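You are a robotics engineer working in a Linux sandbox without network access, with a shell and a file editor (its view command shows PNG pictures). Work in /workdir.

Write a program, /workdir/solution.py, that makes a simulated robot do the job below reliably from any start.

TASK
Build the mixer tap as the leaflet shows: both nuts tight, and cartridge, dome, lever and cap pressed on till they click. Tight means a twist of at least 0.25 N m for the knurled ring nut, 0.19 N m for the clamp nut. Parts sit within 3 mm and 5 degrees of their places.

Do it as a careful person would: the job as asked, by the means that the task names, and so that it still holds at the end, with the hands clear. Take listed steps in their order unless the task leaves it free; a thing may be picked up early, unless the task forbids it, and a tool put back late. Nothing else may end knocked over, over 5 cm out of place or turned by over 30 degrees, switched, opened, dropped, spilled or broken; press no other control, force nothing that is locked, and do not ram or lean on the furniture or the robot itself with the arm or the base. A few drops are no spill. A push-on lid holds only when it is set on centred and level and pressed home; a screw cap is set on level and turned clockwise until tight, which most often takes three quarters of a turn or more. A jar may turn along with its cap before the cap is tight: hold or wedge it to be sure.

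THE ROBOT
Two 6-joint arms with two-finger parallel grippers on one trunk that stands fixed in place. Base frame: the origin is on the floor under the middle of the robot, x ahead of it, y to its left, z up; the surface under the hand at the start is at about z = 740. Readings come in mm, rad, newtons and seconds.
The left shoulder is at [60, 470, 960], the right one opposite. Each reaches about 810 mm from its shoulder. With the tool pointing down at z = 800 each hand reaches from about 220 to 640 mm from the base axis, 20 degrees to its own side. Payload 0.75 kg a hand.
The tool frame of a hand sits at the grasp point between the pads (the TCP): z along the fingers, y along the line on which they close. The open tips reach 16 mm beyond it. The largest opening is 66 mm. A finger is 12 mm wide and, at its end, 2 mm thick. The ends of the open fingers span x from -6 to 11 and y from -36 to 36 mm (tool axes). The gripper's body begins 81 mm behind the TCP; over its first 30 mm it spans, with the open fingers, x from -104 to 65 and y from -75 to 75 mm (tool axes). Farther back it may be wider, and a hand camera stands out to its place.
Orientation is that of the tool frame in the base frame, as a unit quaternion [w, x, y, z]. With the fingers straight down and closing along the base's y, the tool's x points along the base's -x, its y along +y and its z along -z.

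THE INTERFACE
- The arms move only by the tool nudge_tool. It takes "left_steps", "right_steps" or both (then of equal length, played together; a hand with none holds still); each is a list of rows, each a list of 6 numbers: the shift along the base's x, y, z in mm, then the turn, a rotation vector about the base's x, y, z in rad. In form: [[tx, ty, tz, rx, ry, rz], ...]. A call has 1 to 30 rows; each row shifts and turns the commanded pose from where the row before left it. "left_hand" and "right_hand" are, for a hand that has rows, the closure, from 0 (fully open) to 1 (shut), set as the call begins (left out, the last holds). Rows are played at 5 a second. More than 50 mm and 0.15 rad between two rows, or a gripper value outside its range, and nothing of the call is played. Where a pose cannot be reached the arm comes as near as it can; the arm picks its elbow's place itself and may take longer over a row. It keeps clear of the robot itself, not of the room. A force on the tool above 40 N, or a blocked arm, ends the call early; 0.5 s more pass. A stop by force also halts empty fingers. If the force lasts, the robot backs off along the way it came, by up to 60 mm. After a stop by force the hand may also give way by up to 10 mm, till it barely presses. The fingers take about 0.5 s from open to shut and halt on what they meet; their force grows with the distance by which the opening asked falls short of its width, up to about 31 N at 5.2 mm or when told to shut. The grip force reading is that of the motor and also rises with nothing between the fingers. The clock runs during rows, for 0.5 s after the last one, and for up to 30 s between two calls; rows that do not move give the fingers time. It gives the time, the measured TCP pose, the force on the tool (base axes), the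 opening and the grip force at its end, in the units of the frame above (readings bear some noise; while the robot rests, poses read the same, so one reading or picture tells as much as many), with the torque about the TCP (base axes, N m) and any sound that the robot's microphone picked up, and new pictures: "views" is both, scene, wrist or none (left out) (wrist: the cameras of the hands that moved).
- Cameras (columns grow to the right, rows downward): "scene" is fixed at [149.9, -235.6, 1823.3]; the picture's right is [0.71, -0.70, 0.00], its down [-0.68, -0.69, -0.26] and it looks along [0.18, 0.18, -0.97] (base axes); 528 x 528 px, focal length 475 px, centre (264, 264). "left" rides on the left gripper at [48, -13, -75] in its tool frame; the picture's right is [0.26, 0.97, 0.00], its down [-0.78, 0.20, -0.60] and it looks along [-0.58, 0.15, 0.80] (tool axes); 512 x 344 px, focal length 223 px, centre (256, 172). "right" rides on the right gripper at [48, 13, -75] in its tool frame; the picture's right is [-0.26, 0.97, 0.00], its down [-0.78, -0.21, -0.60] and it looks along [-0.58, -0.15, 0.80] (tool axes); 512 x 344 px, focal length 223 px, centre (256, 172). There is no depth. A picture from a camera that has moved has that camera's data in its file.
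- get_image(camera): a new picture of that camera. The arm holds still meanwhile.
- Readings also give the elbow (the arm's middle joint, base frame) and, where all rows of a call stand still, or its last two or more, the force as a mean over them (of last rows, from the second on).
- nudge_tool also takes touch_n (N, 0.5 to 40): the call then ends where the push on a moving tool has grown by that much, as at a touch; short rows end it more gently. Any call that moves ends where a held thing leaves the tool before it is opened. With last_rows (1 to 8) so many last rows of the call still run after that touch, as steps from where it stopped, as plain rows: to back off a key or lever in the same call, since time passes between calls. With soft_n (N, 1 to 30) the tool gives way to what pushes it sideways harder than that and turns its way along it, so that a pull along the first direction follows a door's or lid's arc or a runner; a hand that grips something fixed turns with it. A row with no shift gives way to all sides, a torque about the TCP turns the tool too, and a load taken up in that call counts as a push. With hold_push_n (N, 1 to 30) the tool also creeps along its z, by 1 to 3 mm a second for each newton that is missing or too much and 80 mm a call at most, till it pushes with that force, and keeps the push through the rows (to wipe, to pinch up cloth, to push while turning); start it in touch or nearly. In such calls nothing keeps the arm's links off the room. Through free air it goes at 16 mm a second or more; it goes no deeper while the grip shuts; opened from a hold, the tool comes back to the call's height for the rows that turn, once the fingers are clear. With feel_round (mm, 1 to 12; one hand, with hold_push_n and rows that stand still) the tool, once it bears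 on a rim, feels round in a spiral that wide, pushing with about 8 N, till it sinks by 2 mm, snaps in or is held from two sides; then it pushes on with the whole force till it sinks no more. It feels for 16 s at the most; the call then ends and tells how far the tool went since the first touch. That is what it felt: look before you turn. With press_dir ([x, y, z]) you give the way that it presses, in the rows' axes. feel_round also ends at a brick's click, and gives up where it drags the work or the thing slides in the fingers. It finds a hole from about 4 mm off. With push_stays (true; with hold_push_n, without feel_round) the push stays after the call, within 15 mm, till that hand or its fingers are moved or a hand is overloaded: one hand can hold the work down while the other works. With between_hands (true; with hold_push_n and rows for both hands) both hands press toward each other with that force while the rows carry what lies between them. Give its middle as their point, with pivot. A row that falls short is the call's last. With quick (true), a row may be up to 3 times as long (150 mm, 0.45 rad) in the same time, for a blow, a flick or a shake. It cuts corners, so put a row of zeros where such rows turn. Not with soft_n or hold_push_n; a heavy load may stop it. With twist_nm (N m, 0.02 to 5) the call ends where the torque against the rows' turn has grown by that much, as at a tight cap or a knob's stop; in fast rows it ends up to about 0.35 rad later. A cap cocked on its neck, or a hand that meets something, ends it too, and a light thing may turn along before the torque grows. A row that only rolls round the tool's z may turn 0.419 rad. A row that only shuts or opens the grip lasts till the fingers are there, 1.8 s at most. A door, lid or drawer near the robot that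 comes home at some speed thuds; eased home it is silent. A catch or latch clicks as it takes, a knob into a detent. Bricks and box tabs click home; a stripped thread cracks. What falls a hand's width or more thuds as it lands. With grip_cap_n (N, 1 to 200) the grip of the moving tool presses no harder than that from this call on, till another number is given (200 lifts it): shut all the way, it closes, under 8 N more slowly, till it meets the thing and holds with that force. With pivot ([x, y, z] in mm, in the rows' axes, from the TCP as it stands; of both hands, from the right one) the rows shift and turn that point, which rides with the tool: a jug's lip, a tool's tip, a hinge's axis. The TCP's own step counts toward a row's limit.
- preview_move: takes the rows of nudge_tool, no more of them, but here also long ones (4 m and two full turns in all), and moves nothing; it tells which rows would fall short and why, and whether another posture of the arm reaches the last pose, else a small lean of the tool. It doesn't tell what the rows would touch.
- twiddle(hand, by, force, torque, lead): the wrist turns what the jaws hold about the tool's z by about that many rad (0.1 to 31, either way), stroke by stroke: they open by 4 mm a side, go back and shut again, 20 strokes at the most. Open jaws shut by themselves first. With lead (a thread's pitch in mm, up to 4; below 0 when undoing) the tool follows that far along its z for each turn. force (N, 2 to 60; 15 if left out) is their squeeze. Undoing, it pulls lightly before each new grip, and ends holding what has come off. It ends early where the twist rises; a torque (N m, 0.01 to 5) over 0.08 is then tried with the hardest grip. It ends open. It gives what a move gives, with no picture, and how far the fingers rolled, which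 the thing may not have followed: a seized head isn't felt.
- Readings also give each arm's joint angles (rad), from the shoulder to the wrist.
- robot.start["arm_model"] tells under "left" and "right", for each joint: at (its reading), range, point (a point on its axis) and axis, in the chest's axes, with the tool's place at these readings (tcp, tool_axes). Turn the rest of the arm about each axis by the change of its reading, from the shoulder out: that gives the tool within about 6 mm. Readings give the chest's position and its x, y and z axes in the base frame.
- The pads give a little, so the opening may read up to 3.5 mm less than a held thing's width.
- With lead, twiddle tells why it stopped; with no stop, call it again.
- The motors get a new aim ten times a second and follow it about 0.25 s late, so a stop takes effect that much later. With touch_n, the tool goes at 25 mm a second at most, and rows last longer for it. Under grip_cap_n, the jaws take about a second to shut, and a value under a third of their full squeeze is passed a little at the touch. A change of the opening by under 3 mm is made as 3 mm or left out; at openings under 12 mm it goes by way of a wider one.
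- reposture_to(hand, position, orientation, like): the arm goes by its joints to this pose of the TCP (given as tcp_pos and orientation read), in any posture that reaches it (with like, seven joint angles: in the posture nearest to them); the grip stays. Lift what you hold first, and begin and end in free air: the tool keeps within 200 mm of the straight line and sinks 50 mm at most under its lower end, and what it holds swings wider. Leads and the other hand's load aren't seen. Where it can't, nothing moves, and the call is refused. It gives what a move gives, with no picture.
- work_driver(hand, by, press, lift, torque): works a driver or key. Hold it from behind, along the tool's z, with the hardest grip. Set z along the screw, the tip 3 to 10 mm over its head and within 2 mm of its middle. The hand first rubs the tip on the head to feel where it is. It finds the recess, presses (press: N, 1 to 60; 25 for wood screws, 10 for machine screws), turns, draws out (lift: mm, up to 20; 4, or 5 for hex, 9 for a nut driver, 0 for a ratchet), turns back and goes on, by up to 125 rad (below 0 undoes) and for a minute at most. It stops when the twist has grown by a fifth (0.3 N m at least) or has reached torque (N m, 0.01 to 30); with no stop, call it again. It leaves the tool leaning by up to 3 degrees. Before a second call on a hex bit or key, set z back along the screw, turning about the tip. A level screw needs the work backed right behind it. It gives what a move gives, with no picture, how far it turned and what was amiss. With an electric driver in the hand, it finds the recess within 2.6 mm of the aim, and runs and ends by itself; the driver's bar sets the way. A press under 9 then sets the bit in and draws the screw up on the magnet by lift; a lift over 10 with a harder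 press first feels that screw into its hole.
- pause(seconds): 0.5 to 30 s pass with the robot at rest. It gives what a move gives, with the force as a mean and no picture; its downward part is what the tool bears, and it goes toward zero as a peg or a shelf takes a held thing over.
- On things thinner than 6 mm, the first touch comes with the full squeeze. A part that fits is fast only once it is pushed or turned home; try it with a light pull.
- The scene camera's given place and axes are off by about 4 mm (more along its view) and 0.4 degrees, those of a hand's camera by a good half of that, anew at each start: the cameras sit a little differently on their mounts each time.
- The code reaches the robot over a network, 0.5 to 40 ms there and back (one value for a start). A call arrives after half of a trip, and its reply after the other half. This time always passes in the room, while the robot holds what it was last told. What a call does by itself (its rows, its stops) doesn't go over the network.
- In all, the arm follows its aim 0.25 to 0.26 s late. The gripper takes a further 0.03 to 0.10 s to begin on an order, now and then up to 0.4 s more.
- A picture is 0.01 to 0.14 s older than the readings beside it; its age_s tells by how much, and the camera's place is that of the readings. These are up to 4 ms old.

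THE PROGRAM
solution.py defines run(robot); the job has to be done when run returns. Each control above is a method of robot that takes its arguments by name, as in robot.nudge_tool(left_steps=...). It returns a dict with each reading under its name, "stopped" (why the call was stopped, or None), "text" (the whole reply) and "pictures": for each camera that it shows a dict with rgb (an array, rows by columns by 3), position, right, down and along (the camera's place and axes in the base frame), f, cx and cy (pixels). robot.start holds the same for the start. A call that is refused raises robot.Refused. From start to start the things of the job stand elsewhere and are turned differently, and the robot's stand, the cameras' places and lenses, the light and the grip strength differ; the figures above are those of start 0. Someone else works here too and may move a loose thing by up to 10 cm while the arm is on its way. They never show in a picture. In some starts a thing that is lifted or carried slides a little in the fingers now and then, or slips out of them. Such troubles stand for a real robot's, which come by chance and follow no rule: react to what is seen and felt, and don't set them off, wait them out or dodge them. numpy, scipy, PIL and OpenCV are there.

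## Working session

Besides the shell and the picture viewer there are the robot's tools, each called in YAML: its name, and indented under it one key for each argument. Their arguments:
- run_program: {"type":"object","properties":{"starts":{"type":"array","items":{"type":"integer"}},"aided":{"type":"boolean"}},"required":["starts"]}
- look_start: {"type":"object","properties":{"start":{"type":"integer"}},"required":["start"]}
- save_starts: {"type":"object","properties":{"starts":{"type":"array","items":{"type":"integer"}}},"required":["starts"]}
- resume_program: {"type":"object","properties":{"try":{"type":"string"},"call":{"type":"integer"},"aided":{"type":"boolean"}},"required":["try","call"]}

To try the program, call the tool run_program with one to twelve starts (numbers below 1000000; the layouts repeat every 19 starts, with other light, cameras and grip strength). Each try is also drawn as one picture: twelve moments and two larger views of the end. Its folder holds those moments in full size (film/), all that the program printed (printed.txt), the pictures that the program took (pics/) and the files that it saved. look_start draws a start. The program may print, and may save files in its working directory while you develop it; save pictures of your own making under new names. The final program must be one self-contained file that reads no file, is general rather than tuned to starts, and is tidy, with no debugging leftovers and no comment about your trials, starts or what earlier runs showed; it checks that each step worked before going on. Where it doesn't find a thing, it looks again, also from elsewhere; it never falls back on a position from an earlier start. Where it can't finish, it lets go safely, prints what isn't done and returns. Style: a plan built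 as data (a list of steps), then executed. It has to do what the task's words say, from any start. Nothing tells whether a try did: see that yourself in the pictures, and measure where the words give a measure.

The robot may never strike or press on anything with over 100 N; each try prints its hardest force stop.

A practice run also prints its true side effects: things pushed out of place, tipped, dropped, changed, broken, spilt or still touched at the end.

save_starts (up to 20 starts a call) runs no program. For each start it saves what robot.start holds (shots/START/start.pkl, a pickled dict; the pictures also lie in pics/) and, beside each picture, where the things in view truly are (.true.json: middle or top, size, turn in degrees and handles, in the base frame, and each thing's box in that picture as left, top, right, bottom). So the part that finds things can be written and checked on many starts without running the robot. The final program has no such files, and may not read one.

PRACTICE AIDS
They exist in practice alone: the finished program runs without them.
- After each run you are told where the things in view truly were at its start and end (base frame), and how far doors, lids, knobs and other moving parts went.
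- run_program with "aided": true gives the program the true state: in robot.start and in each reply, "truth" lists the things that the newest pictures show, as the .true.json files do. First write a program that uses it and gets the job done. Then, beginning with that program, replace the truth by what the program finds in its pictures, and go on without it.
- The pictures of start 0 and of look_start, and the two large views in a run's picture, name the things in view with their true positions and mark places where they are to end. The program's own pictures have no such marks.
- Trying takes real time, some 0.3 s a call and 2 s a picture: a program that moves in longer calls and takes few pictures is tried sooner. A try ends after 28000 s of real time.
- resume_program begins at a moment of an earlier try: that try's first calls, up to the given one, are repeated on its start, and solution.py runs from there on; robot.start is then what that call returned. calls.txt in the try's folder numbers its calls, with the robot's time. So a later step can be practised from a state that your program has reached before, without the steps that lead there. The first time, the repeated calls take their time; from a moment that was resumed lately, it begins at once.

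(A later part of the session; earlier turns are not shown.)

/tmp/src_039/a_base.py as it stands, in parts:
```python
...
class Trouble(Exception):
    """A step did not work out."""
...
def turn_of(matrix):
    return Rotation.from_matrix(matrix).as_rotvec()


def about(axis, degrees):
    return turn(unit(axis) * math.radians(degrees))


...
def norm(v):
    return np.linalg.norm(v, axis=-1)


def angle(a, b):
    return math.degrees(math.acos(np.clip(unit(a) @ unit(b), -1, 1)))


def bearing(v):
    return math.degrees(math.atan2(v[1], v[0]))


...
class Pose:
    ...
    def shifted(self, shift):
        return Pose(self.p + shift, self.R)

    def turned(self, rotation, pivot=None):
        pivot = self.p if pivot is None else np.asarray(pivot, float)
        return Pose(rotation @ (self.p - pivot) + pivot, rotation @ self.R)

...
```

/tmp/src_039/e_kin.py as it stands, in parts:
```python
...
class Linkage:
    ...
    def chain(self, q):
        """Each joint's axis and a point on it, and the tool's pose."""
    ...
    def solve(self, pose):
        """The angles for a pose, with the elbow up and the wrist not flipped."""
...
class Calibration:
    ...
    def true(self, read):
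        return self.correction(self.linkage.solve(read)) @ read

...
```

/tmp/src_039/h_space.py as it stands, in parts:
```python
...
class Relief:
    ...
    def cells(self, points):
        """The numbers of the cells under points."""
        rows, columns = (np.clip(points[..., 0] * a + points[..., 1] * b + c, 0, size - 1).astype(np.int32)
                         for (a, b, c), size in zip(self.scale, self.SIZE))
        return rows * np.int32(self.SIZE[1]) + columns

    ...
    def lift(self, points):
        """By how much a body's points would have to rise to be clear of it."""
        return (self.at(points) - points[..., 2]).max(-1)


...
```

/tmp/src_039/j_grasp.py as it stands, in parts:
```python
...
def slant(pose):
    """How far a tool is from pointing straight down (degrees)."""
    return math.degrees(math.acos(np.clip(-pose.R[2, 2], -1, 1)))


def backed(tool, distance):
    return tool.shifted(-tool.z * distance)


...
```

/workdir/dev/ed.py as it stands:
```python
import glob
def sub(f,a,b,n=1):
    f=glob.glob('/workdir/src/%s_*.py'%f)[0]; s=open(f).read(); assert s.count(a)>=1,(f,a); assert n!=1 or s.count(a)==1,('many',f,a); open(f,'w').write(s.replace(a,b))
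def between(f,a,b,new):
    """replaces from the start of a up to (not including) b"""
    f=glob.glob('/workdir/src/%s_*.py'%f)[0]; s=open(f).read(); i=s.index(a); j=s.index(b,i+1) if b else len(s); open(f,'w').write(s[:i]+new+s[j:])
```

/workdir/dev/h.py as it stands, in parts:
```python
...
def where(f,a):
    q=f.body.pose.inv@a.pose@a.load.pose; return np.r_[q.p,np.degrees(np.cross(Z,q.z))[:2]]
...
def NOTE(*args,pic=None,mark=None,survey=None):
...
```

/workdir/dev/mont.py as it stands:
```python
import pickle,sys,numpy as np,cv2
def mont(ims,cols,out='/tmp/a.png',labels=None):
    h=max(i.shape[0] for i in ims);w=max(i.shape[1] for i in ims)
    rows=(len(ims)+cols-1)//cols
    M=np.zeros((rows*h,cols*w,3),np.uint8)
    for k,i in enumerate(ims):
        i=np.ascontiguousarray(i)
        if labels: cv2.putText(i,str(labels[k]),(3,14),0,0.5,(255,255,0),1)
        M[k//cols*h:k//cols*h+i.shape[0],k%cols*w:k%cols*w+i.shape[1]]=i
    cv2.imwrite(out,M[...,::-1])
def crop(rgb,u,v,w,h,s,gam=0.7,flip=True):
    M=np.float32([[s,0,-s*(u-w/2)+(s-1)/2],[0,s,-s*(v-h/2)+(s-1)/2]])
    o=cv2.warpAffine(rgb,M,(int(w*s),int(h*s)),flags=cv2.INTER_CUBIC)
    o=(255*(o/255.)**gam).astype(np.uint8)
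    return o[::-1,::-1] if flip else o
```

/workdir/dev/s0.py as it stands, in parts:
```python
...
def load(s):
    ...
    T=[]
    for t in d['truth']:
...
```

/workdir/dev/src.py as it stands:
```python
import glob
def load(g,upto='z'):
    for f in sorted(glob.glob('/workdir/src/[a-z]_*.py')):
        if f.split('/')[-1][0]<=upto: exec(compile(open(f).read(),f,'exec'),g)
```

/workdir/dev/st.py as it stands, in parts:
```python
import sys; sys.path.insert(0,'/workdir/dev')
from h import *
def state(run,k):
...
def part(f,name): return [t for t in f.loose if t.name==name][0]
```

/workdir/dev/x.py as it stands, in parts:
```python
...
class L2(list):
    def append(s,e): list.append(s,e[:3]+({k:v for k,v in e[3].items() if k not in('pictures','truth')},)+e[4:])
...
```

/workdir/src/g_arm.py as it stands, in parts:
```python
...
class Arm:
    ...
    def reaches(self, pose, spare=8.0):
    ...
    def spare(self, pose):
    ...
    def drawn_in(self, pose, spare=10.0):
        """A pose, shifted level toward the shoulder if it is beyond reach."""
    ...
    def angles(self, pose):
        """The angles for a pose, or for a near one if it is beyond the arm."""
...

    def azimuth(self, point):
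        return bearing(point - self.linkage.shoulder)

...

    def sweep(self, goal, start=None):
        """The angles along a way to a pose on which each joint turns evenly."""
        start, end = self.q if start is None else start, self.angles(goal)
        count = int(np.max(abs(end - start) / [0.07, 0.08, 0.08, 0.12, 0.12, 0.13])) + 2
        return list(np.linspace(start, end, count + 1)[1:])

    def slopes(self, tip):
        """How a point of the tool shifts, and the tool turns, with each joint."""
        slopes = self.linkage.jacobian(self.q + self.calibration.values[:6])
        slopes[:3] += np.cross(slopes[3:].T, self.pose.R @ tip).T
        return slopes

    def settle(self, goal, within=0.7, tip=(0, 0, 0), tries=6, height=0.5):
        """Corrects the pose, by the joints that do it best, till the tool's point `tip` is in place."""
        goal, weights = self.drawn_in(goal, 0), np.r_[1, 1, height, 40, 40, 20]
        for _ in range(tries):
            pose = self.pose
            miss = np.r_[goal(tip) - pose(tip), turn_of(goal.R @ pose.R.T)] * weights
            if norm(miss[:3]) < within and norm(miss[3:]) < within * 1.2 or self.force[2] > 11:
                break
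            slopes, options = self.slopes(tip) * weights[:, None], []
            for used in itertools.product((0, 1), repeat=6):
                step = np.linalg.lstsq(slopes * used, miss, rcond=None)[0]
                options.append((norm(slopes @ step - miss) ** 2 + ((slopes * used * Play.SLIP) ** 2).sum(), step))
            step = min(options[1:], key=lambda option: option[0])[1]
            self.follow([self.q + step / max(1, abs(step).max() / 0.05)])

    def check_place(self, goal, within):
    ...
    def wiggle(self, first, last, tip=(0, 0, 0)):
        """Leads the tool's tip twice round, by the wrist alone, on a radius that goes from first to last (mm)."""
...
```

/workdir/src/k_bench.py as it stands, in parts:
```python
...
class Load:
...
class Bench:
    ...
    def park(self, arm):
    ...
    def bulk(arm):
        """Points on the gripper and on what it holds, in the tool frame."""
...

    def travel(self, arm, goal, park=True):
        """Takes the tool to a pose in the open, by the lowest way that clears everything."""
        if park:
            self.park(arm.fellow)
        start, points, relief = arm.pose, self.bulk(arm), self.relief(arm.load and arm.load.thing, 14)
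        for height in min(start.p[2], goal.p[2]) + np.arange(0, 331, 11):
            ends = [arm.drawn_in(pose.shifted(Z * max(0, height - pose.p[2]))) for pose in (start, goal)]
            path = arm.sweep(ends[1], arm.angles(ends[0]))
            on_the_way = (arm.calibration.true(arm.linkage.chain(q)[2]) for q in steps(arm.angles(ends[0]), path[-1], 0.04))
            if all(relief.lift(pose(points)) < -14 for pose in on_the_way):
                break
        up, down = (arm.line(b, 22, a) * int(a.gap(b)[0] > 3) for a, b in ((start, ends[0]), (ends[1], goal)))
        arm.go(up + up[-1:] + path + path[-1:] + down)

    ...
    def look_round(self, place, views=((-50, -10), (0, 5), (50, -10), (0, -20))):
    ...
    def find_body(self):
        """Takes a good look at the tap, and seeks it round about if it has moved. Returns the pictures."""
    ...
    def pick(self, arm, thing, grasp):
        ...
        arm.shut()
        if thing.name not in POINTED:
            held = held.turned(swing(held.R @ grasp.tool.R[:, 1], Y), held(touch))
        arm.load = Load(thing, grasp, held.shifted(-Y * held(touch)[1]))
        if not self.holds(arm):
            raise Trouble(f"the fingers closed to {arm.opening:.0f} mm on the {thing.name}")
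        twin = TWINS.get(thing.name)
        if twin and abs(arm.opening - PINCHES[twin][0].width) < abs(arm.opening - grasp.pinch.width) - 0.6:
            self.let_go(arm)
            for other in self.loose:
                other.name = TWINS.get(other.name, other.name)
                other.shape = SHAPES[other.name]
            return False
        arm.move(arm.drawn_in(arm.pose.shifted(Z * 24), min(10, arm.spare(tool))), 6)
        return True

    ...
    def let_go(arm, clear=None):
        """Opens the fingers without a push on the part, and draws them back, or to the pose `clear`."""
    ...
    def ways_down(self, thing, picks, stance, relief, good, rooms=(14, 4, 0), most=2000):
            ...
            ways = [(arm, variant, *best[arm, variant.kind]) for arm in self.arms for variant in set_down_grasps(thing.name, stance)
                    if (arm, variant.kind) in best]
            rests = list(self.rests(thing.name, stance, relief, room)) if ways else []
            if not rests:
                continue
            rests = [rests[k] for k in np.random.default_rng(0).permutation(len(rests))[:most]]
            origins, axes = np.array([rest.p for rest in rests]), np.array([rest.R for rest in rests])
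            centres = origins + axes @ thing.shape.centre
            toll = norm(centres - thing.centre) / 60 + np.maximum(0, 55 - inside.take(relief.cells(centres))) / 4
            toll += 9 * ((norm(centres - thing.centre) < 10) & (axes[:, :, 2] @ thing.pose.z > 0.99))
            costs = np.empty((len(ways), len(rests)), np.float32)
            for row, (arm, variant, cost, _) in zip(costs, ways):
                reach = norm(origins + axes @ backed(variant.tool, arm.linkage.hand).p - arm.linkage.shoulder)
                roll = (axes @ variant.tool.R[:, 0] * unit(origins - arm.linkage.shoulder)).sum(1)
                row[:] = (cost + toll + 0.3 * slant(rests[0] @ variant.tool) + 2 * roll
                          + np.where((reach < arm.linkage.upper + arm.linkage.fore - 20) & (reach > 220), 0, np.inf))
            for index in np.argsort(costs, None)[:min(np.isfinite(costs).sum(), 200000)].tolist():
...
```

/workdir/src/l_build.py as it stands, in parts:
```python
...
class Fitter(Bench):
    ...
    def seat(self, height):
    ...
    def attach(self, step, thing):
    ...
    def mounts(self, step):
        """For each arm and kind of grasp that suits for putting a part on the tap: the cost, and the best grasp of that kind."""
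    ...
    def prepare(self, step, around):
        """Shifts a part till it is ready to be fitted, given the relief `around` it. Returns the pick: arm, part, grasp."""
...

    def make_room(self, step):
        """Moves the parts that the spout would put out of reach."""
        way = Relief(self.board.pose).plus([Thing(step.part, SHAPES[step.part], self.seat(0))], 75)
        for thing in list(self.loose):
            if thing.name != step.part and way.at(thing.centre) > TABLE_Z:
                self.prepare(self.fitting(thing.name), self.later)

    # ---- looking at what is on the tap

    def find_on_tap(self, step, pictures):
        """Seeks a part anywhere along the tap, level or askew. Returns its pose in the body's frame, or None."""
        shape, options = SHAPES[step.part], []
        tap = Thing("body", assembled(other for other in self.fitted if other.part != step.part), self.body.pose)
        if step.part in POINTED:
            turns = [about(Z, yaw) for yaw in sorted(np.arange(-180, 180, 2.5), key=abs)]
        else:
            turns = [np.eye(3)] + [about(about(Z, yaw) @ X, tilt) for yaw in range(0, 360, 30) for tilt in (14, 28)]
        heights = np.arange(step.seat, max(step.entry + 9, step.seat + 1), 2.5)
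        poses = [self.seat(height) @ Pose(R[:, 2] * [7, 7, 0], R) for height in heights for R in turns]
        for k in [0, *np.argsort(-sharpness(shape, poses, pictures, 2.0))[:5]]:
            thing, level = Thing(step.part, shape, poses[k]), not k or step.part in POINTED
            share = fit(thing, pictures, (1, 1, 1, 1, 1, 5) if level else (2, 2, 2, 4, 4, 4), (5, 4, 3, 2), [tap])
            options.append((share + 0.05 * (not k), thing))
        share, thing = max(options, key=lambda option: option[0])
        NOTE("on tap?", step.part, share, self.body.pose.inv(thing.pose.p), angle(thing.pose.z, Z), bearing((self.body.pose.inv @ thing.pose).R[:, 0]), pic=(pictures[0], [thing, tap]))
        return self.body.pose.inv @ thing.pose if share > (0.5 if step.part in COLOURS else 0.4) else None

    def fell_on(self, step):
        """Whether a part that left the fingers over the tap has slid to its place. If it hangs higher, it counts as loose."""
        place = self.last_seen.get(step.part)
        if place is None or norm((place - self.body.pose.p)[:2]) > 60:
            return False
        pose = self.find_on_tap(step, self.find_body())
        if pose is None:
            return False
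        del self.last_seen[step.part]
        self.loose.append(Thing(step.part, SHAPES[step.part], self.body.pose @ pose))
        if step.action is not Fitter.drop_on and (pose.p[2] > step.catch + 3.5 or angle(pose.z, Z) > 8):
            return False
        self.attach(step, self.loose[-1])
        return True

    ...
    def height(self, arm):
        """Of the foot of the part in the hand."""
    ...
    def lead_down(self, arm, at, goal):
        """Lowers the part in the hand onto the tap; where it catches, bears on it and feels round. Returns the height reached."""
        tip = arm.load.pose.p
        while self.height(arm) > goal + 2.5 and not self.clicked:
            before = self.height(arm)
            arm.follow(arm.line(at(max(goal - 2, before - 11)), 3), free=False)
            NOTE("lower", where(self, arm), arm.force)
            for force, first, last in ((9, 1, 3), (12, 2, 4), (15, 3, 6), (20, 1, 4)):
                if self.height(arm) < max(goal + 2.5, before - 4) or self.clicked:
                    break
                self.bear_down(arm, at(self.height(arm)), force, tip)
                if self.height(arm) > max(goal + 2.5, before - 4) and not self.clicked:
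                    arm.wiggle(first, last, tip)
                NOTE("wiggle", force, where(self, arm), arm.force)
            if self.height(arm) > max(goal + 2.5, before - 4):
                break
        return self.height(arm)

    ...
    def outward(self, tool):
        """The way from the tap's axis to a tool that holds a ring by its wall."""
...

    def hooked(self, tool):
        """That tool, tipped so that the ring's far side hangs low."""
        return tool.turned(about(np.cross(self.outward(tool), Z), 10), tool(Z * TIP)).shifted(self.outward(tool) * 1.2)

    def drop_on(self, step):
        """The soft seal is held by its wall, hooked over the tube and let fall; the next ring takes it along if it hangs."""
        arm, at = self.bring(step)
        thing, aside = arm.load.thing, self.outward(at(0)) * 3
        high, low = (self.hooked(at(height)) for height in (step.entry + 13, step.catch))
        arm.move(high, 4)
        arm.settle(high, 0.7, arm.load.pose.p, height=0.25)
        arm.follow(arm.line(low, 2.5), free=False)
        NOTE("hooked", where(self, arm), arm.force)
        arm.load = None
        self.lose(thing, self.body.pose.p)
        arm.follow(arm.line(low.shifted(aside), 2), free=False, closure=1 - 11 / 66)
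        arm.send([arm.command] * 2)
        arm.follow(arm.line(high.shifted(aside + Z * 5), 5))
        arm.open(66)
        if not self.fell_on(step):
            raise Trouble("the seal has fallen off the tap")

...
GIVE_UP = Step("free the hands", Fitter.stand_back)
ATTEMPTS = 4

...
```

```bash
cd /workdir; cp -r src /tmp/src_042; grep -n 'def steps' -A5 src/*.py; grep -n 'def offset' -A4 src/*.py; python3 - <<'E'
import sys; sys.path.insert(0,'dev')
from ed import *
sub('g','''    def azimuth(self, point):''','''    def pose_at(self, q):
        return self.calibration.true(self.linkage.chain(q)[2])

    def raised(self, q, height):
        """Angles that lift the tool straight up from the angles q, or as nearly so as the wrist allows without flipping."""
        if height < 0.5:
            return q
        exact, (low, high) = self.angles(self.pose_at(q).shifted(Z * height)), self.linkage.limits[:, 3:]
        wanted, q = self.linkage.chain(exact)[2].R, np.r_[exact[:3], q[3:]]
        for _ in range(3):
            axes, _, tool = self.linkage.chain(q)
            step = np.linalg.solve(axes[3:] @ axes[3:].T + 0.05 * np.eye(3), axes[3:] @ turn_of(wanted @ tool.R.T))
            q[3:] = np.clip(q[3:] + step, [low[0] + 0.05, 0.3, low[2] + 0.05], high - 0.05)
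        return q

    def azimuth(self, point):''')
between('g','    def sweep(self','    def slopes(self','''    def sweep(self, goal, pace=1.0):
        """The angles along a way to a pose on which each joint turns evenly, beginning with the present ones."""
        end = self.angles(goal)
        count = int(np.max(abs(end - self.q) / [0.07, 0.08, 0.08, 0.12, 0.12, 0.13]) / pace) + 3
        return list(np.linspace(self.q, end, count))

''')
sub('g','''        for _ in range(tries):
            pose = self.pose
            miss = np.r_[goal(tip) - pose(tip), turn_of(goal.R @ pose.R.T)] * weights
            if norm(miss[:3]) < within and norm(miss[3:]) < within * 1.2 or''','''        for leeway in within * (1 + np.arange(tries) / 5):
            pose = self.pose
            miss = np.r_[goal(tip) - pose(tip), turn_of(goal.R @ pose.R.T)] * weights
            if norm(miss[:3]) < leeway and norm(miss[3:]) < leeway * 1.2 or''')
between('k','    def travel(self','    # ---- looking','''    def way(self, arm, goal):
        """The angles along a way to a pose in the open that stays as low as what is under it allows."""
        points, relief = self.bulk(arm), self.relief(arm.load and arm.load.thing, 14)
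        direct = arm.sweep(goal, 0.5)
        lifts, count = np.zeros(len(direct)), np.arange(len(direct))
        falls = 11 * np.maximum(0, abs(count - count[:, None]) - 1)
        for _ in range(8):
            path = [arm.raised(q, lift) for q, lift in zip(direct, lifts)]
            lack = np.array([relief.lift(arm.pose_at(q)(points)) + 14 for q in path])
            if lack.max() <= 0:
                break
            lifts = np.maximum(lifts, (np.where(lack > 0, lifts + lack + 3, 0) - falls).max(1))
        up, down = ([arm.raised(direct[end], lift) for lift in np.arange(0, lifts[end] - 3, 11)] for end in (0, -1))
        return up[1:] + path[:1] * bool(up), path[1:], down[::-1] or direct[-1:]

    def travel(self, arm, goal, park=True):
        """Takes the tool to a pose in the open; at half the pace if it holds something."""
        if park:
            self.park(arm.fellow)
        legs = [leg[::-1][::1 if arm.load else 2][::-1] for leg in self.way(arm, goal)]
        arm.go([q for leg in legs for q in leg + leg[-1:]])
        arm.check_place(arm.pose_at(legs[-1][-1]), 30)

''')
sub('k','''        self.let_go(arm)
        thing.pose = rest.shifted(''','''        arm.check_place(tool, 18)
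        self.let_go(arm)
        thing.pose = rest.shifted(''')
sub('k','''np.maximum(0, 55 - inside.take(relief.cells(centres))) / 4''','''np.interp(inside.take(relief.cells(centres)), (0, 55, 110), (18, 4, 0))''')
sub('l','''    def hooked(self, tool):
        """That tool, tipped so that the ring's far side hangs low."""
        return tool.turned(about(np.cross(self.outward(tool), Z), 10), tool(Z * TIP)).shifted(self.outward(tool) * 1.2)''','''    def hooked(self, tool, tip=10):
        """That tool, tipped so that the ring's far side hangs low."""
        return tool.turned(about(np.cross(self.outward(tool), Z), tip), tool(Z * TIP)).shifted(self.outward(tool) * 1.2)''')
sub('l','''        high, low = (self.hooked(at(height)) for height in (step.entry + 13, step.catch))
''','''        tip = next((tip for tip in range(10, 0, -2) if arm.reaches(self.hooked(at(step.entry + 13), tip), 4)), 0)
        high, low = (self.hooked(at(height), tip) for height in (step.entry + 13, step.catch))
''')
sub('l','''            for force, first, last in ((9, 1, 3),''','''            if before - 4 > self.height(arm) > max(goal + 2.5, before - 6.5) and not self.clicked:
                arm.wiggle(1, 2.5, tip)     # a ring that hangs on one side must come free before it tips in the fingers
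                NOTE("early wiggle", where(self, arm), arm.force)
            for force, first, last in ((9, 1, 3),''')
sub('l','''        pose = self.find_on_tap(step, self.find_body())
        if pose is None:
            raise Trouble(f"the {step.part} is not seen on the tap")
        return bearing(pose.R[:, 0])''','''        pictures = self.find_body()
        pose = self.find_on_tap(step, pictures) or self.find_on_tap(step, pictures + self.look_round(self.body.pose([-90, 0, 0])))
        if pose is None:
            raise Trouble(f"the {step.part} is not seen on the tap")
        return bearing(pose.R[:, 0])''')
sub('l','ATTEMPTS = 4','ATTEMPTS = 6')
E
grep -n 'sweep(' src/*.py; grep -h 'on tap? spout' runs/042*/log.txt | awk '{printf "%s ", $5}'; grep -n -B3 -A3 'not seen' runs/042_start95/log.txt | cut -c1-170
```

```text
src/b_shapes.py:71:def steps(first, last, step):
src/b_shapes.py-72-    return np.linspace(first, last, int(np.max(np.abs(np.subtract(last, first))) / step) + 2)
src/b_shapes.py-73-
src/b_shapes.py-74-
src/b_shapes.py-75-def grid(*axes):
src/b_shapes.py-76-    return np.stack(np.meshgrid(*axes, indexing="ij"), -1).reshape(-1, len(axes))
src/f_fit.py:16:def offset(pose, origin):
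src/f_fit.py-17-    return np.r_[pose.p - origin.p, turn_of(pose.R @ origin.R.T)]
src/f_fit.py-18-
src/f_fit.py-19-
src/f_fit.py-20-def agreement(picture, edges, within=0.9):
src/g_arm.py:190:    def sweep(self, goal, pace=1.0):
src/k_bench.py:42:                arm.go(arm.sweep(rest))
src/k_bench.py:55:        direct = arm.sweep(goal, 0.5)
0.56 0.58 0.56 0.58 0.52 0.55 0.56 0.56 0.56 0.49 0.51 0.54 0.63 0.62 0.51 0.58 0.57 0.60 0.50 0.55 0.57 0.56 0.43 0.58 0.51 0.47 0.49 0.40 0.44 0.50 0.54 0.54 0.49 0.62 0.62 0.59 0.62 192-986.6 STEP check the spout's heading (11) cpu 80 calls 503
193-994.1 body 0.71 plate 130.97 [-0.1 -0.3 0.0] -0.47 #59 T[441.0 -49.0 820.0] t0 y-90
194-994.1 on tap? spout 0.40 [-0.1 -1.0 38.1] 1.22 0.07 #60 T[355.0 -50.0 825.0] t0 y-90
195:994.1 TROUBLE the spout is not seen on the tap 
196-1002.6 body 0.70 plate 132.07 [0.1 -0.1 -0.0] -0.39 #61 T[441.0 -49.0 820.0] t0 y-90
197-1006.1 body 0.65 plate 59.04 [0.2 0.2 0.0] -0.58 #62 T[441.0 -49.0 820.0] t0 y-90
198-1042.3 body 0.71 plate 132.07 [-0.1 0.1 0.0] -0.39 #63 T[441.0 -49.0 820.0] t0 y-90
```

```bash
cd /workdir; cat dev/k9.py; python3 - <<'E'
import sys; sys.path.insert(0,'dev')
from ed import *
sub('g','''        exact, (low, high) = self.angles(self.pose_at(q).shifted(Z * height)), self.linkage.limits[:, 3:]
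''','''        pose, (low, high) = self.pose_at(q), self.linkage.limits[:, 3:]
        exact = self.angles(self.drawn_in(pose.shifted(Z * height), min(10, self.spare(pose))))
''')
sub('k','''np.arange(0, lifts[end] - 3, 11)] for end in (0, -1))
        return up[1:] + path[:1] * bool(up), path[1:], down[::-1] or direct[-1:]''','''np.arange(lifts[end], 0, -11)] for end in (0, -1))
        return up[::-1], path[1:], down[1:] + direct[-1:]''')
sub('l','''    def find_on_tap(self, step, pictures):''','''    def find_on_tap(self, step, pictures, least):''')
sub('l','''if share > (0.5 if step.part in COLOURS else 0.4) else None''','''if share > least else None''')
sub('l','''        pose = self.find_on_tap(step, self.find_body())
        if pose is None:
            return False''','''        pose = self.find_on_tap(step, self.find_body(), 0.5 if step.part in COLOURS else 0.4)
        if pose is None:
            return False''')
sub('l','''        pose = self.find_on_tap(step, pictures) or self.find_on_tap(step, pictures + self.look_round(self.body.pose([-90, 0, 0])))
''','''        pose = (self.find_on_tap(step, pictures, 0.38)
                or self.find_on_tap(step, pictures + self.look_round(self.body.pose([-90, 0, 0])), 0.3))
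''')
E
```

```text
"""offline: mounts and first move for each fitting, from a saved state; set-downs are noisy.  k9.py run k [seed] [last]"""
import sys; sys.path.insert(0,'/workdir/dev')
from h import *
run,k=sys.argv[1:3]; k=int(k); rng=np.random.default_rng(int(sys.argv[3]) if len(sys.argv)>3 else 0); last=int(sys.argv[4]) if len(sys.argv)>4 else 99
from st import state; f=state(run,k)
def pick(arm,thing,grasp): f._p=(arm,thing,grasp); return True
def set_down(arm,tool,rest):
    a,t,g=f._p; print('   shift',t.name,a.hand,g.kind,t.centre,'->',rest.p,'t%d'%angle(rest.z,Z),'slant %d'%slant(tool)); t.pose=rest; t.pose=rest.turned(about(Z,rng.normal()*1),t.centre).shifted(rng.normal(size=3)*[2.5,2.5,0])
f.pick=pick; f.set_down=set_down
for s in PLAN[k:last]:
    t0=time.time()
    try:
        if s.action in (Fitter.stand_up,Fitter.make_room): s.action(f,s)
        elif s.entry:
            a,t,g=f.prepare(s,f.relief); m=f.mounts(s)[a,g.kind][1]
            print(s.part,a.hand,g.kind,'roll %d'%np.degrees(a.calibration.angles(f.seat(s.entry)@m.tool)[5]),'%.1fs'%(time.time()-t0)); f.attach(s,t)
    except Trouble as e: print('TROUBLE',e)
```

```bash
cd /workdir; cat > dev/k10.py <<'E'
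"""offline: ways of travel for all moves from a saved state.  k10.py run k"""
import sys; sys.path.insert(0,'/workdir/dev')
from h import *
run,k=sys.argv[1:3]; k=int(k); rng=np.random.default_rng(0); verbose=len(sys.argv)>3
from st import state; f=state(run,k); W=[]
def travel(arm,goal,park=True,what=''):
    if park: f.park(arm.fellow)
    t0=time.time(); legs=f.way(arm,goal); dt=time.time()-t0; P=np.array([arm.q]+[q for l in legs for q in l])
    pts=f.bulk(arm); rel=f.relief(arm.load and arm.load.thing,0)
    fine=[q for a,b in zip(P,P[1:]) for q in (a,(a+b)/2)]
    clear=-max(rel.lift(arm.pose_at(q)(pts)) for q in fine); 
    clear0=-max(rel.lift(arm.pose_at(q)(pts)) for q in P[[0,-1]])
    step=(abs(np.diff(P,axis=0))/[0.07, 0.08, 0.08, 0.12, 0.12, 0.13]).max()
    inside=cv2.distanceTransform(np.uint8(f.table), cv2.DIST_L2, 3)*2
    hi=0
    if arm.load:
        C=np.array([arm.pose_at(q)(arm.load.pose.p) for q in P]); e=inside.take(rel.cells(C)); hi=max([0]+list(C[e<90,2]-740))
    drift=max(norm((arm.pose_at(q).p-arm.pose_at(P[e]).p)[:2]) for e,l in((0,legs[0]+[P[0]]),(-1,legs[2])) for q in l)
    W.append((clear,step,P[:,4].min(),hi,dt,drift))
    if verbose or clear<min(10,clear0-1) or step>1.5 or P[:,4].min()<0.29 or drift>25: print('     way',what,arm.hand,[len(l) for l in legs],'clear %.0f (%.0f) step %.1f q4 %.2f edge-height %.0f drift %.0f %.2fs'%(clear,clear0,step,P[:,4].min(),hi,drift,dt))
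    put(arm,goal)
def put(arm,pose): arm.q=arm.angles(pose); arm.read=arm.linkage.chain(arm.q)[2]
def pick(arm,thing,grasp):
    f._p=(arm,thing,grasp); tool=thing.pose@grasp.tool; arm.opening=66; travel(arm,backed(tool,42),what='to '+thing.name)
    arm.load=Load(thing,grasp,grasp.tool.inv); arm.opening=grasp.pinch.width; put(arm,arm.drawn_in(tool.shifted(Z*24),min(10,arm.spare(tool)))); return True
def set_down(arm,tool,rest):
    a,t,g=f._p; travel(arm,arm.drawn_in(tool.shifted(Z*22)),what='with '+t.name); arm.load=None; arm.opening=66; put(arm,arm.drawn_in(backed(tool,42)))
    print('   shift',t.name,a.hand,g.kind,t.centre,'->',rest.p,'t%d'%angle(rest.z,Z),'slant %d'%slant(tool)); t.pose=rest; t.pose=rest.turned(about(Z,rng.normal()*1),t.centre).shifted(rng.normal(size=3)*[2.5,2.5,0])
f.pick=pick; f.set_down=set_down; f.travel=travel
for s in PLAN[k:]:
    t0=time.time()
    try:
        if s.action in (Fitter.stand_up,Fitter.make_room): s.action(f,s)
        elif s.entry:
            a,t,g=f.prepare(s,f.relief); m=f.mounts(s)[a,g.kind][1]; pick(a,t,g); travel(a,a.drawn_in(f.seat(s.entry+18)@m.tool,3),what='mount '+t.name); a.load=None; a.opening=66
            print(s.part,a.hand,g.kind,'%.1fs'%(time.time()-t0)); f.attach(s,t)
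    except Trouble as e: print('TROUBLE',e)
W=np.array(W); print(run,'ways',len(W),'min clear %.0f max step %.1f min q4 %.2f max edge height %.0f max t %.2f drift %.0f'%(W[:,0].min(),W[:,1].max(),W[:,2].min(),W[:,3].max(),W[:,4].max(),W[:,5].max()))
E
mkdir -p /tmp/w; cd /tmp/w; export OMP_NUM_THREADS=1 OPENBLAS_NUM_THREADS=1; python3 /workdir/dev/k10.py 042_100 1 v 2>&1 | cut -c1-150
```

```text
     way to cartridge right [0, 14, 1] clear 33 (49) step 0.4 q4 0.90 edge-height 0 drift 0 0.02s
     way with cartridge right [1, 20, 1] clear 22 (22) step 0.5 q4 0.80 edge-height 0 drift 0 0.04s
   shift cartridge right (1, -90, 0) [ 308.1 -144.3  773.5] -> [ 318.1 -149.5  773.5] t90 slant 0
     way to cartridge right [0, 27, 1] clear 19 (40) step 0.7 q4 0.41 edge-height 0 drift 0 0.06s
     way with cartridge right [0, 56, 1] clear 15 (22) step 0.6 q4 0.38 edge-height 0 drift 0 0.10s
   shift cartridge right (1, 55, 0) [ 311.4 -171.   773.5] -> [ 311.8 -172.6  756. ] t0 slant 54
     way to base seal right [0, 39, 1] clear 23 (42) step 0.6 q4 1.04 edge-height 0 drift 0 0.10s
     way mount base seal right [0, 14, 1] clear 22 (18) step 0.5 q4 1.39 edge-height 0 drift 0 0.05s
base seal right (0, 0, 0) 0.9s
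     way  right [0, 32, 1] clear 23 (38) step 0.5 q4 1.46 edge-height 0 drift 0 0.03s
     way to base ring left [0, 43, 1] clear 40 (42) step 0.5 q4 1.56 edge-height 0 drift 0 0.03s
     way mount base ring left [1, 37, 1] clear 21 (24) step 0.5 q4 1.32 edge-height 0 drift 0 0.09s
base ring left (0, -15, 0) 1.0s
     way to slide ring left [0, 29, 1] clear 39 (49) step 0.7 q4 1.18 edge-height 0 drift 0 0.06s
     way mount slide ring left [0, 29, 1] clear 22 (24) step 0.7 q4 1.12 edge-height 0 drift 0 0.08s
slide ring left (0, -15, 0) 1.2s
     way to limiter ring left [0, 39, 1] clear 19 (43) step 0.5 q4 1.28 edge-height 0 drift 0 0.11s
     way with limiter ring left [1, 10, 1] clear 17 (22) step 0.5 q4 1.06 edge-height 0 drift 0 0.05s
   shift limiter ring left (0, 0, 0) [294.6 -30.8 760.2] -> [384.7  79.1 756. ] t0 slant 0
     way  left [0, 34, 1] clear 43 (43) step 0.5 q4 1.10 edge-height 0 drift 0 0.03s
     way to spout right [0, 33, 1] clear 34 (34) step 0.5 q4 1.07 edge-height 0 drift 0 0.03s
     way with spout right [1, 47, 1] clear 16 (18) step 0.5 q4 0.97 edge-height 146 drift 0 0.18s
   shift spout right (1, -90, 90) [ 523.4 -246.3  763.1] -> [ 547.7 -449.3  768.1] t90 slant 4
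     way to spout right [0, 48, 1] clear 29 (44) step 0.5 q4 0.61 edge-height 0 drift 0 0.13s
     way with spout right [1, 18, 2] clear 18 (22) step 0.7 q4 0.59 edge-height 93 drift 0 0.08s
   shift spout right (1, 90, 255) [ 514.4 -392.5  763.1] -> [ 351.1 -323.5  759.3] t6 slant 51
     way to spout right [0, 33, 1] clear 19 (25) step 0.6 q4 1.04 edge-height 0 drift 0 0.09s
     way mount spout right [4, 31, 1] clear 19 (24) step 0.9 q4 0.98 edge-height 0 drift 0 0.11s
spout right (0, 0, 90) 4.5s
     way  right [0, 33, 1] clear 104 (111) step 0.5 q4 1.60 edge-height 0 drift 0 0.03s
     way to slide ring left [0, 31, 1] clear 43 (45) step 0.5 q4 1.22 edge-height 0 drift 0 0.03s
     way mount slide ring left [0, 49, 1] clear 19 (24) step 0.6 q4 1.15 edge-height 0 drift 0 0.12s
slide ring left (0, -15, 0) 1.1s
     way to ring nut left [0, 46, 1] clear 43 (43) step 0.7 q4 1.02 edge-height 0 drift 0 0.07s
     way mount ring nut left [0, 46, 1] clear 19 (24) step 0.7 q4 0.96 edge-height 48 drift 0 0.09s
ring nut left (0, -15, 0) 1.1s
     way  left [0, 42, 1] clear 40 (71) step 0.5 q4 1.32 edge-height 0 drift 0 0.04s
     way to cartridge right [0, 24, 1] clear 41 (82) step 0.5 q4 0.96 edge-height 0 drift 0 0.03s
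     way mount cartridge right [0, 28, 1] clear 20 (18) step 0.8 q4 0.91 edge-height 0 drift 0 0.09s
cartridge right (0, 0, 0) 1.2s
     way  right [0, 32, 1] clear 51 (146) step 0.5 q4 1.60 edge-height 0 drift 0 0.03s
     way to clamp nut left [0, 28, 1] clear 45 (45) step 0.5 q4 1.06 edge-height 0 drift 0 0.03s
     way mount clamp nut left [0, 55, 1] clear 21 (24) step 0.8 q4 1.01 edge-height 128 drift 0 0.09s
clamp nut left (0, -20, 0) 1.1s
     way  left [0, 44, 1] clear 43 (114) step 0.5 q4 1.35 edge-height 0 drift 0 0.04s
     way to limiter ring right [0, 38, 4] clear 37 (38) step 0.7 q4 1.03 edge-height 0 drift 0 0.09s
     way mount limiter ring right [3, 15, 1] clear 24 (24) step 0.7 q4 1.05 edge-height 0 drift 0 0.07s
limiter ring right (0, 15, 0) 1.0s
     way to dome right [1, 26, 1] clear 24 (62) step 0.7 q4 0.81 edge-height 0 drift 0 0.06s
     way with dome right [1, 23, 1] clear 14 (14) step 0.5 q4 0.75 edge-height 48 drift 0 0.08s
   shift dome right (0, -30, 0) [ 401.8 -393.5  768.5] -> [ 359.1 -340.8  756. ] t0 slant 29
     way to dome right [1, 14, 1] clear 44 (44) step 0.5 q4 0.77 edge-height 0 drift 0 0.05s
     way mount dome right [0, 35, 1] clear 22 (24) step 0.8 q4 0.72 edge-height 0 drift 0 0.07s
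dome right (0, 0, 0) 2.1s
     way to lever right [0, 37, 1] clear 25 (46) step 0.7 q4 0.72 edge-height 0 drift 0 0.07s
     way mount lever right [7, 37, 1] clear -56 (-56) step 0.8 q4 0.66 edge-height 0 drift 0 0.11s
lever right (0, 0, 135) 1.3s
     way to cap right [1, 39, 1] clear 34 (43) step 0.5 q4 0.94 edge-height 0 drift 0 0.11s
     way mount cap right [2, 24, 1] clear 21 (18) step 0.9 q4 0.89 edge-height 0 drift 0 0.08s
cap right (0, 0, 0) 1.2s
042_100 ways 42 min clear -56 max step 0.9 min q4 0.38 max edge height 146 max t 0.18 drift 0
```

```bash
cd /tmp/w; export OMP_NUM_THREADS=1 OPENBLAS_NUM_THREADS=1; for r in 95 97 98 102 104 108 109 110 113; do echo 042_$r; done | xargs -P2 -I{} sh -c 'python3 /workdir/dev/k10.py {} 1 > /tmp/w/{}.txt 2>&1'; for r in 95 97 98 102 104 108 109 110 113; do grep -E 'way|TROUB|Error|shift' 042_$r.txt | cut -c1-140; done
```

```text
   shift cartridge right (1, 55, 0) [ 415.4 -362.5  773.5] -> [ 418.7 -355.9  756. ] t0 slant 54
   shift dome right (0, -30, 0) [ 299.3 -112.5  769.1] -> [ 419.4 -223.9  756. ] t0 slant 30
   shift spout right (1, -90, 90) [ 580.6 -278.4  763. ] -> [ 547.  -230.3  768.1] t90 slant 4
   shift spout right (1, -90, 75) [ 559.8 -298.2  763.1] -> [ 592.2 -235.6  743.3] t6 slant 51
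   shift ring nut left (0, -25, 0) [315.1 282.8 757.2] -> [349.8 232.5 756. ] t0 slant 25
   shift clamp nut left (0, -25, 0) [439.3 308.3 763.4] -> [265.   88.9 740. ] t0 slant 25
   shift cap right (0, -45, 0) [ 299.5 -182.9  753.9] -> [ 335.5 -199.4  756. ] t0 slant 45
042_95 ways 44 min clear 14 max step 1.2 min q4 0.31 max edge height 69 max t 0.19 drift 0
   shift base ring left (0, 15, 0) [515.1  38.4 761.4] -> [302.1  35.7 740. ] t0 slant 15
   shift slide ring left (0, 0, 0) [515.7 123.4 766.7] -> [314.6 107.6 740. ] t0 slant 0
   shift limiter ring right (0, -35, 0) [ 352.8 -160.2  755.6] -> [ 385.  -144.8  756. ] t0 slant 34
   shift spout right (1, -90, 95) [ 624.4 -267.8  763.1] -> [ 615.3 -488.5  768.1] t90 slant 7
   shift spout right (1, 90, 250) [ 598.8 -425.2  763.1] -> [ 322.4 -495.9  743.3] t6 slant 46
   shift slide ring left (0, 0, 0) [415.6 124.1 766.7] -> [314.6 119.6 740. ] t0 slant 0
   shift ring nut left (0, -25, 0) [368.  241.5 757.4] -> [314.6 119.6 740. ] t0 slant 24
   shift clamp nut left (0, 0, 0) [504.3 230.3 769. ] -> [314.6 119.6 740. ] t0 slant 0
042_97 ways 50 min clear 14 max step 1.0 min q4 0.55 max edge height 105 max t 0.17 drift 0
   shift cartridge right (1, 95, 0) [374.2 -66.9 773.3] -> [ 411.4 -253.3  773.5] t90 slant 4
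   shift cartridge right (1, 55, 0) [ 434.3 -245.5  773.5] -> [ 434.6 -247.1  756. ] t0 slant 54
   shift base ring left (0, 20, 0) [516.1  21.  761.3] -> [302.9   5.1 740. ] t0 slant 19
   shift slide ring left (0, 0, 0) [416.  106.  766.6] -> [302.9  41.1 740. ] t0 slant 0
   shift dome right (0, -25, 0) [ 345.8 -138.7  767.6] -> [ 458.4 -403.1  756. ] t0 slant 25
   shift slide ring left (0, 5, 0) [516.2 105.9 766.5] -> [302.9  41.1 740. ] t0 slant 4
   shift ring nut left (0, 0, 0) [406.2 227.9 761.9] -> [303.  137.1 740. ] t0 slant 0
   shift clamp nut left (0, -30, 0) [498.2 246.7 764. ] -> [315.  125.1 740. ] t0 slant 30
   shift limiter ring right (0, -35, 0) [ 354.8 -240.3  755.3] -> [ 386.6 -247.   756. ] t0 slant 34
   shift cap right (0, 180, 0) [ 485.2 -466.4  744.5] -> [ 470.4 -415.1  766.5] t179 slant 0
   shift cap right (0, 145, 0) [ 470.1 -413.2  760.5] -> [ 465.2 -412.1  768. ] t90 slant 54
   shift cap right (0, 55, 0) [ 474.2 -411.8  768. ] -> [ 470.4 -403.1  756. ] t0 slant 54
042_98 ways 58 min clear 14 max step 1.0 min q4 0.46 max edge height 52 max t 0.23 drift 0
   shift base ring left (0, 15, 0) [522.5  21.5 761.4] -> [309.5  19.1 740. ] t0 slant 15
   shift slide ring left (0, 0, 0) [523.2 106.5 766.6] -> [321.8  55.  740. ] t0 slant 0
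   shift limiter ring right (0, 0, 0) [ 377.7 -132.7  760.1] -> [ 391.8 -209.5  756. ] t0 slant 0
   shift slide ring left (0, 0, 0) [423.  107.4 766.7] -> [322.1 103.  740. ] t0 slant 0
   shift ring nut left (0, -20, 0) [372.7 236.4 755.6] -> [322.3 127.  740. ] t0 slant 19
   shift clamp nut left (0, 0, 0) [453.9 204.1 768.9] -> [322.1 103.  740. ] t0 slant 0
   shift cap right (0, 180, 0) [ 518.8 -462.   744.5] -> [ 474.2 -414.1  766.5] t179 slant 0
   shift cap right (0, 145, 0) [ 474.4 -416.   760.5] -> [ 469.9 -418.3  768. ] t89 slant 55
   shift cap right (0, 55, 0) [ 474.8 -416.7  768. ] -> [ 474.2 -414.1  756. ] t0 slant 55
042_102 ways 52 min clear 15 max step 1.0 min q4 0.46 max edge height 206 max t 0.17 drift 0
   shift dome right (0, -30, 0) [298.9 -38.3 767.9] -> [ 409.6 -233.1  756. ] t0 slant 29
   shift spout right (0, 0, 270) [ 479.8 -169.3  789.3] -> [266.1 -85.5 743.3] t6 slant 6
   shift clamp nut left (0, 20, 0) [516.3 353.1 761.7] -> [481.9 282.9 756. ] t0 slant 19
042_104 ways 36 min clear 16 max step 0.9 min q4 0.43 max edge height 51 max t 0.16 drift 0
   shift cartridge right (1, -55, 0) [358.6  22.3 773.3] -> [ 382.  -128.4  756. ] t0 slant 54
   shift base ring left (0, 10, 0) [511.6  79.3 761.4] -> [298.6  63.9 740. ] t0 slant 9
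   shift slide ring left (0, 0, 0) [512.  164.4 766.6] -> [298.8 123.9 740. ] t0 slant 0
   shift cap right (0, 0, 0) [369.5 -73.8 762.1] -> [ 381.8 -188.4  756. ] t0 slant 0
   shift spout right (0, 0, 270) [ 524.1 -221.2  789.3] -> [ 608.8 -408.5  743.3] t6 slant 6
   shift slide ring left (0, 0, 0) [411.7 164.6 766.8] -> [298.7 111.9 740. ] t0 slant 0
   shift ring nut left (0, 0, 0) [388.4 274.7 761.8] -> [298.8 123.9 740. ] t0 slant 0
   shift clamp nut left (0, 0, 0) [493.2 272.2 768.9] -> [310.8 123.8 740. ] t0 slant 0
042_108 ways 50 min clear 15 max step 1.0 min q4 0.50 max edge height 118 max t 0.18 drift 0
   shift cartridge right (1, 55, 0) [ 277.2 -175.6  757.3] -> [ 391.7 -167.   756. ] t0 slant 54
   shift base ring left (0, 30, 0) [570.1  26.7 761.2] -> [307.9 -22.9 740. ] t0 slant 30
   shift slide ring left (0, 0, 0) [421.  102.  766.7] -> [308.   97.1 740. ] t0 slant 0
   shift slide ring left (0, 0, 0) [521.2 101.8 766.6] -> [307.9 -10.9 740. ] t0 slant 0
   shift ring nut left (0, -20, 0) [368.2 238.1 755.3] -> [308.1 121.1 740. ] t0 slant 19
   shift clamp nut left (0, -25, 0) [531.7 244.6 763.5] -> [320.   97.1 740. ] t0 slant 24
TROUBLE there is no way to take hold of the lever
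   shift cap right (0, 145, 0) [ 530.8 -488.9  744.5] -> [ 471.1 -423.4  768. ] t90 slant 54
   shift cap right (0, 55, 0) [ 475.6 -421.   768. ] -> [ 475.4 -419.1  756. ] t0 slant 55
042_109 ways 48 min clear 16 max step 1.0 min q4 0.34 max edge height 63 max t 0.18 drift 0
   shift cartridge right (1, -90, 0) [ 442.3 -129.8  773.6] -> [ 474.9 -137.2  773.5] t89 slant 0
   shift cartridge right (1, 50, 0) [ 451.4 -141.7  773.5] -> [ 451.7 -143.3  756. ] t0 slant 49
   shift base ring left (0, -25, 0) [536.7 349.  757.7] -> [513.1 288.5 756. ] t0 slant 25
   shift spout right (1, -90, 0) [ 521.9 -175.7  789.2] -> [ 594.5 -387.3  743.3] t6 slant 1
042_110 ways 38 min clear 15 max step 1.1 min q4 0.33 max edge height 138 max t 0.24 drift 0
   shift base ring left (0, 5, 0) [512.3  84.4 761.5] -> [299.3  80.6 740. ] t0 slant 4
   shift slide ring left (0, 0, 0) [412.3 169.6 766.7] -> [311.4 116.6 740. ] t0 slant 0
   shift limiter ring right (0, 35, 0) [351.7 -86.4 755.1] -> [383.  -99.5 756. ] t0 slant 35
   shift spout right (0, 0, 270) [ 525.2 -216.2  789.2] -> [ 598.  -427.3  743.3] t6 slant 6
   shift slide ring left (0, 0, 0) [512.6 169.2 766.7] -> [311.3 104.6 740. ] t0 slant 0
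   shift ring nut left (0, 0, 0) [385.6 288.4 762. ] -> [311.3 104.6 740. ] t0 slant 0
   shift clamp nut left (0, 0, 0) [518.4 296.1 769. ] -> [311.4 140.6 740. ] t0 slant 0
042_113 ways 48 min clear 14 max step 1.0 min q4 0.34 max edge height 112 max t 0.19 drift 0
```

```bash
cd /workdir; grep 'found' runs/042_start109/log.txt | cut -c1-700; python3 - <<'E'
import sys; sys.path.insert(0,'/workdir/dev')
from st import *
f=state('042_109',14); t=part(f,'lever'); print(t.pose.p,angle(t.pose.z,Z),bearing(t.pose.R[:,0]),t.pose.z, t.pose([-110,0,17]))
E
ls runs/042_start109/pics | head -5; ls shots 2>/dev/null | head -30
```

```text
89.7 found #1 slide ring [421.0 102.0 766.7] t0 0.83; slide ring [521.2 101.8 766.6] t0 0.82; base seal [421.0 16.9 765.5] t0 0.68; limiter ring [386.8 -62.1 760.2] t0 0.75; cartridge [277.2 -175.6 757.3] t90 0.73; clamp nut [531.7 244.6 763.5] t29 0.65; cap [530.8 -488.9 744.5] t179 0.67; spout [533.8 -283.6 789.1] t0 0.58; lever [351.5 -338.2 757.7] t3 0.39; base ring [570.1 26.7 761.2] t0 0.86; dome [465.7 -298.5 773.1] t0 0.76; ring nut [368.2 238.1 755.3] t20 0.73
[ 346.3 -323.5  745.3] 3.0244013212288268 107.57240904139621 [0. 0. 1.] [ 380.1 -427.6  765.5]
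000_left.json
000_left.png
000_right.json
000_right.png
000_scene.json
0
1
10
11
12
13
14
15
16
17
18
2
3
4
5
6
7
8
9
```

look_start:
  start: 109

```text
clock: 0.0
left_tcp_pos: [333.7, 113.3, 1015.9]
left_orientation: [-0.005, 0.002, 1.0, 0.006]
left_wrist_force: [0.3, 0.0, -0.1]
left_torque: [-0.04, -0.04, 0.01]
left_gripper_width: 66.0
left_finger_force: 0.0
left_joint angles: [0.915, 0.328, 0.0, 1.272, 0.002, 1.559, 0.911]
left_elbow: [153.0, 348.9, 1225.1]
right_tcp_pos: [354.5, -220.7, 1046.1]
right_orientation: [-0.006, -0.002, 1.0, -0.005]
right_wrist_force: [0.0, 0.5, -0.5]
right_torque: [0.03, -0.01, 0.01]
right_gripper_width: 66.0
right_finger_force: 0.0
right_joint angles: [0.703, 0.099, 0.0, 1.494, 0.0, 1.564, 0.7]
right_elbow: [127.9, -411.9, 1253.2]
chest position: [-0.2, 0.1, 960.1]
chest axes: [[1.0, 0.0, 0.0], [0.0, 1.0, 0.0], [0.0, 0.0, 1.0]]
pictures: runs/043_start109/pics/000_scene.png, runs/043_start109/pics/000_right.png, runs/043_start109/pics/000_left.png
```

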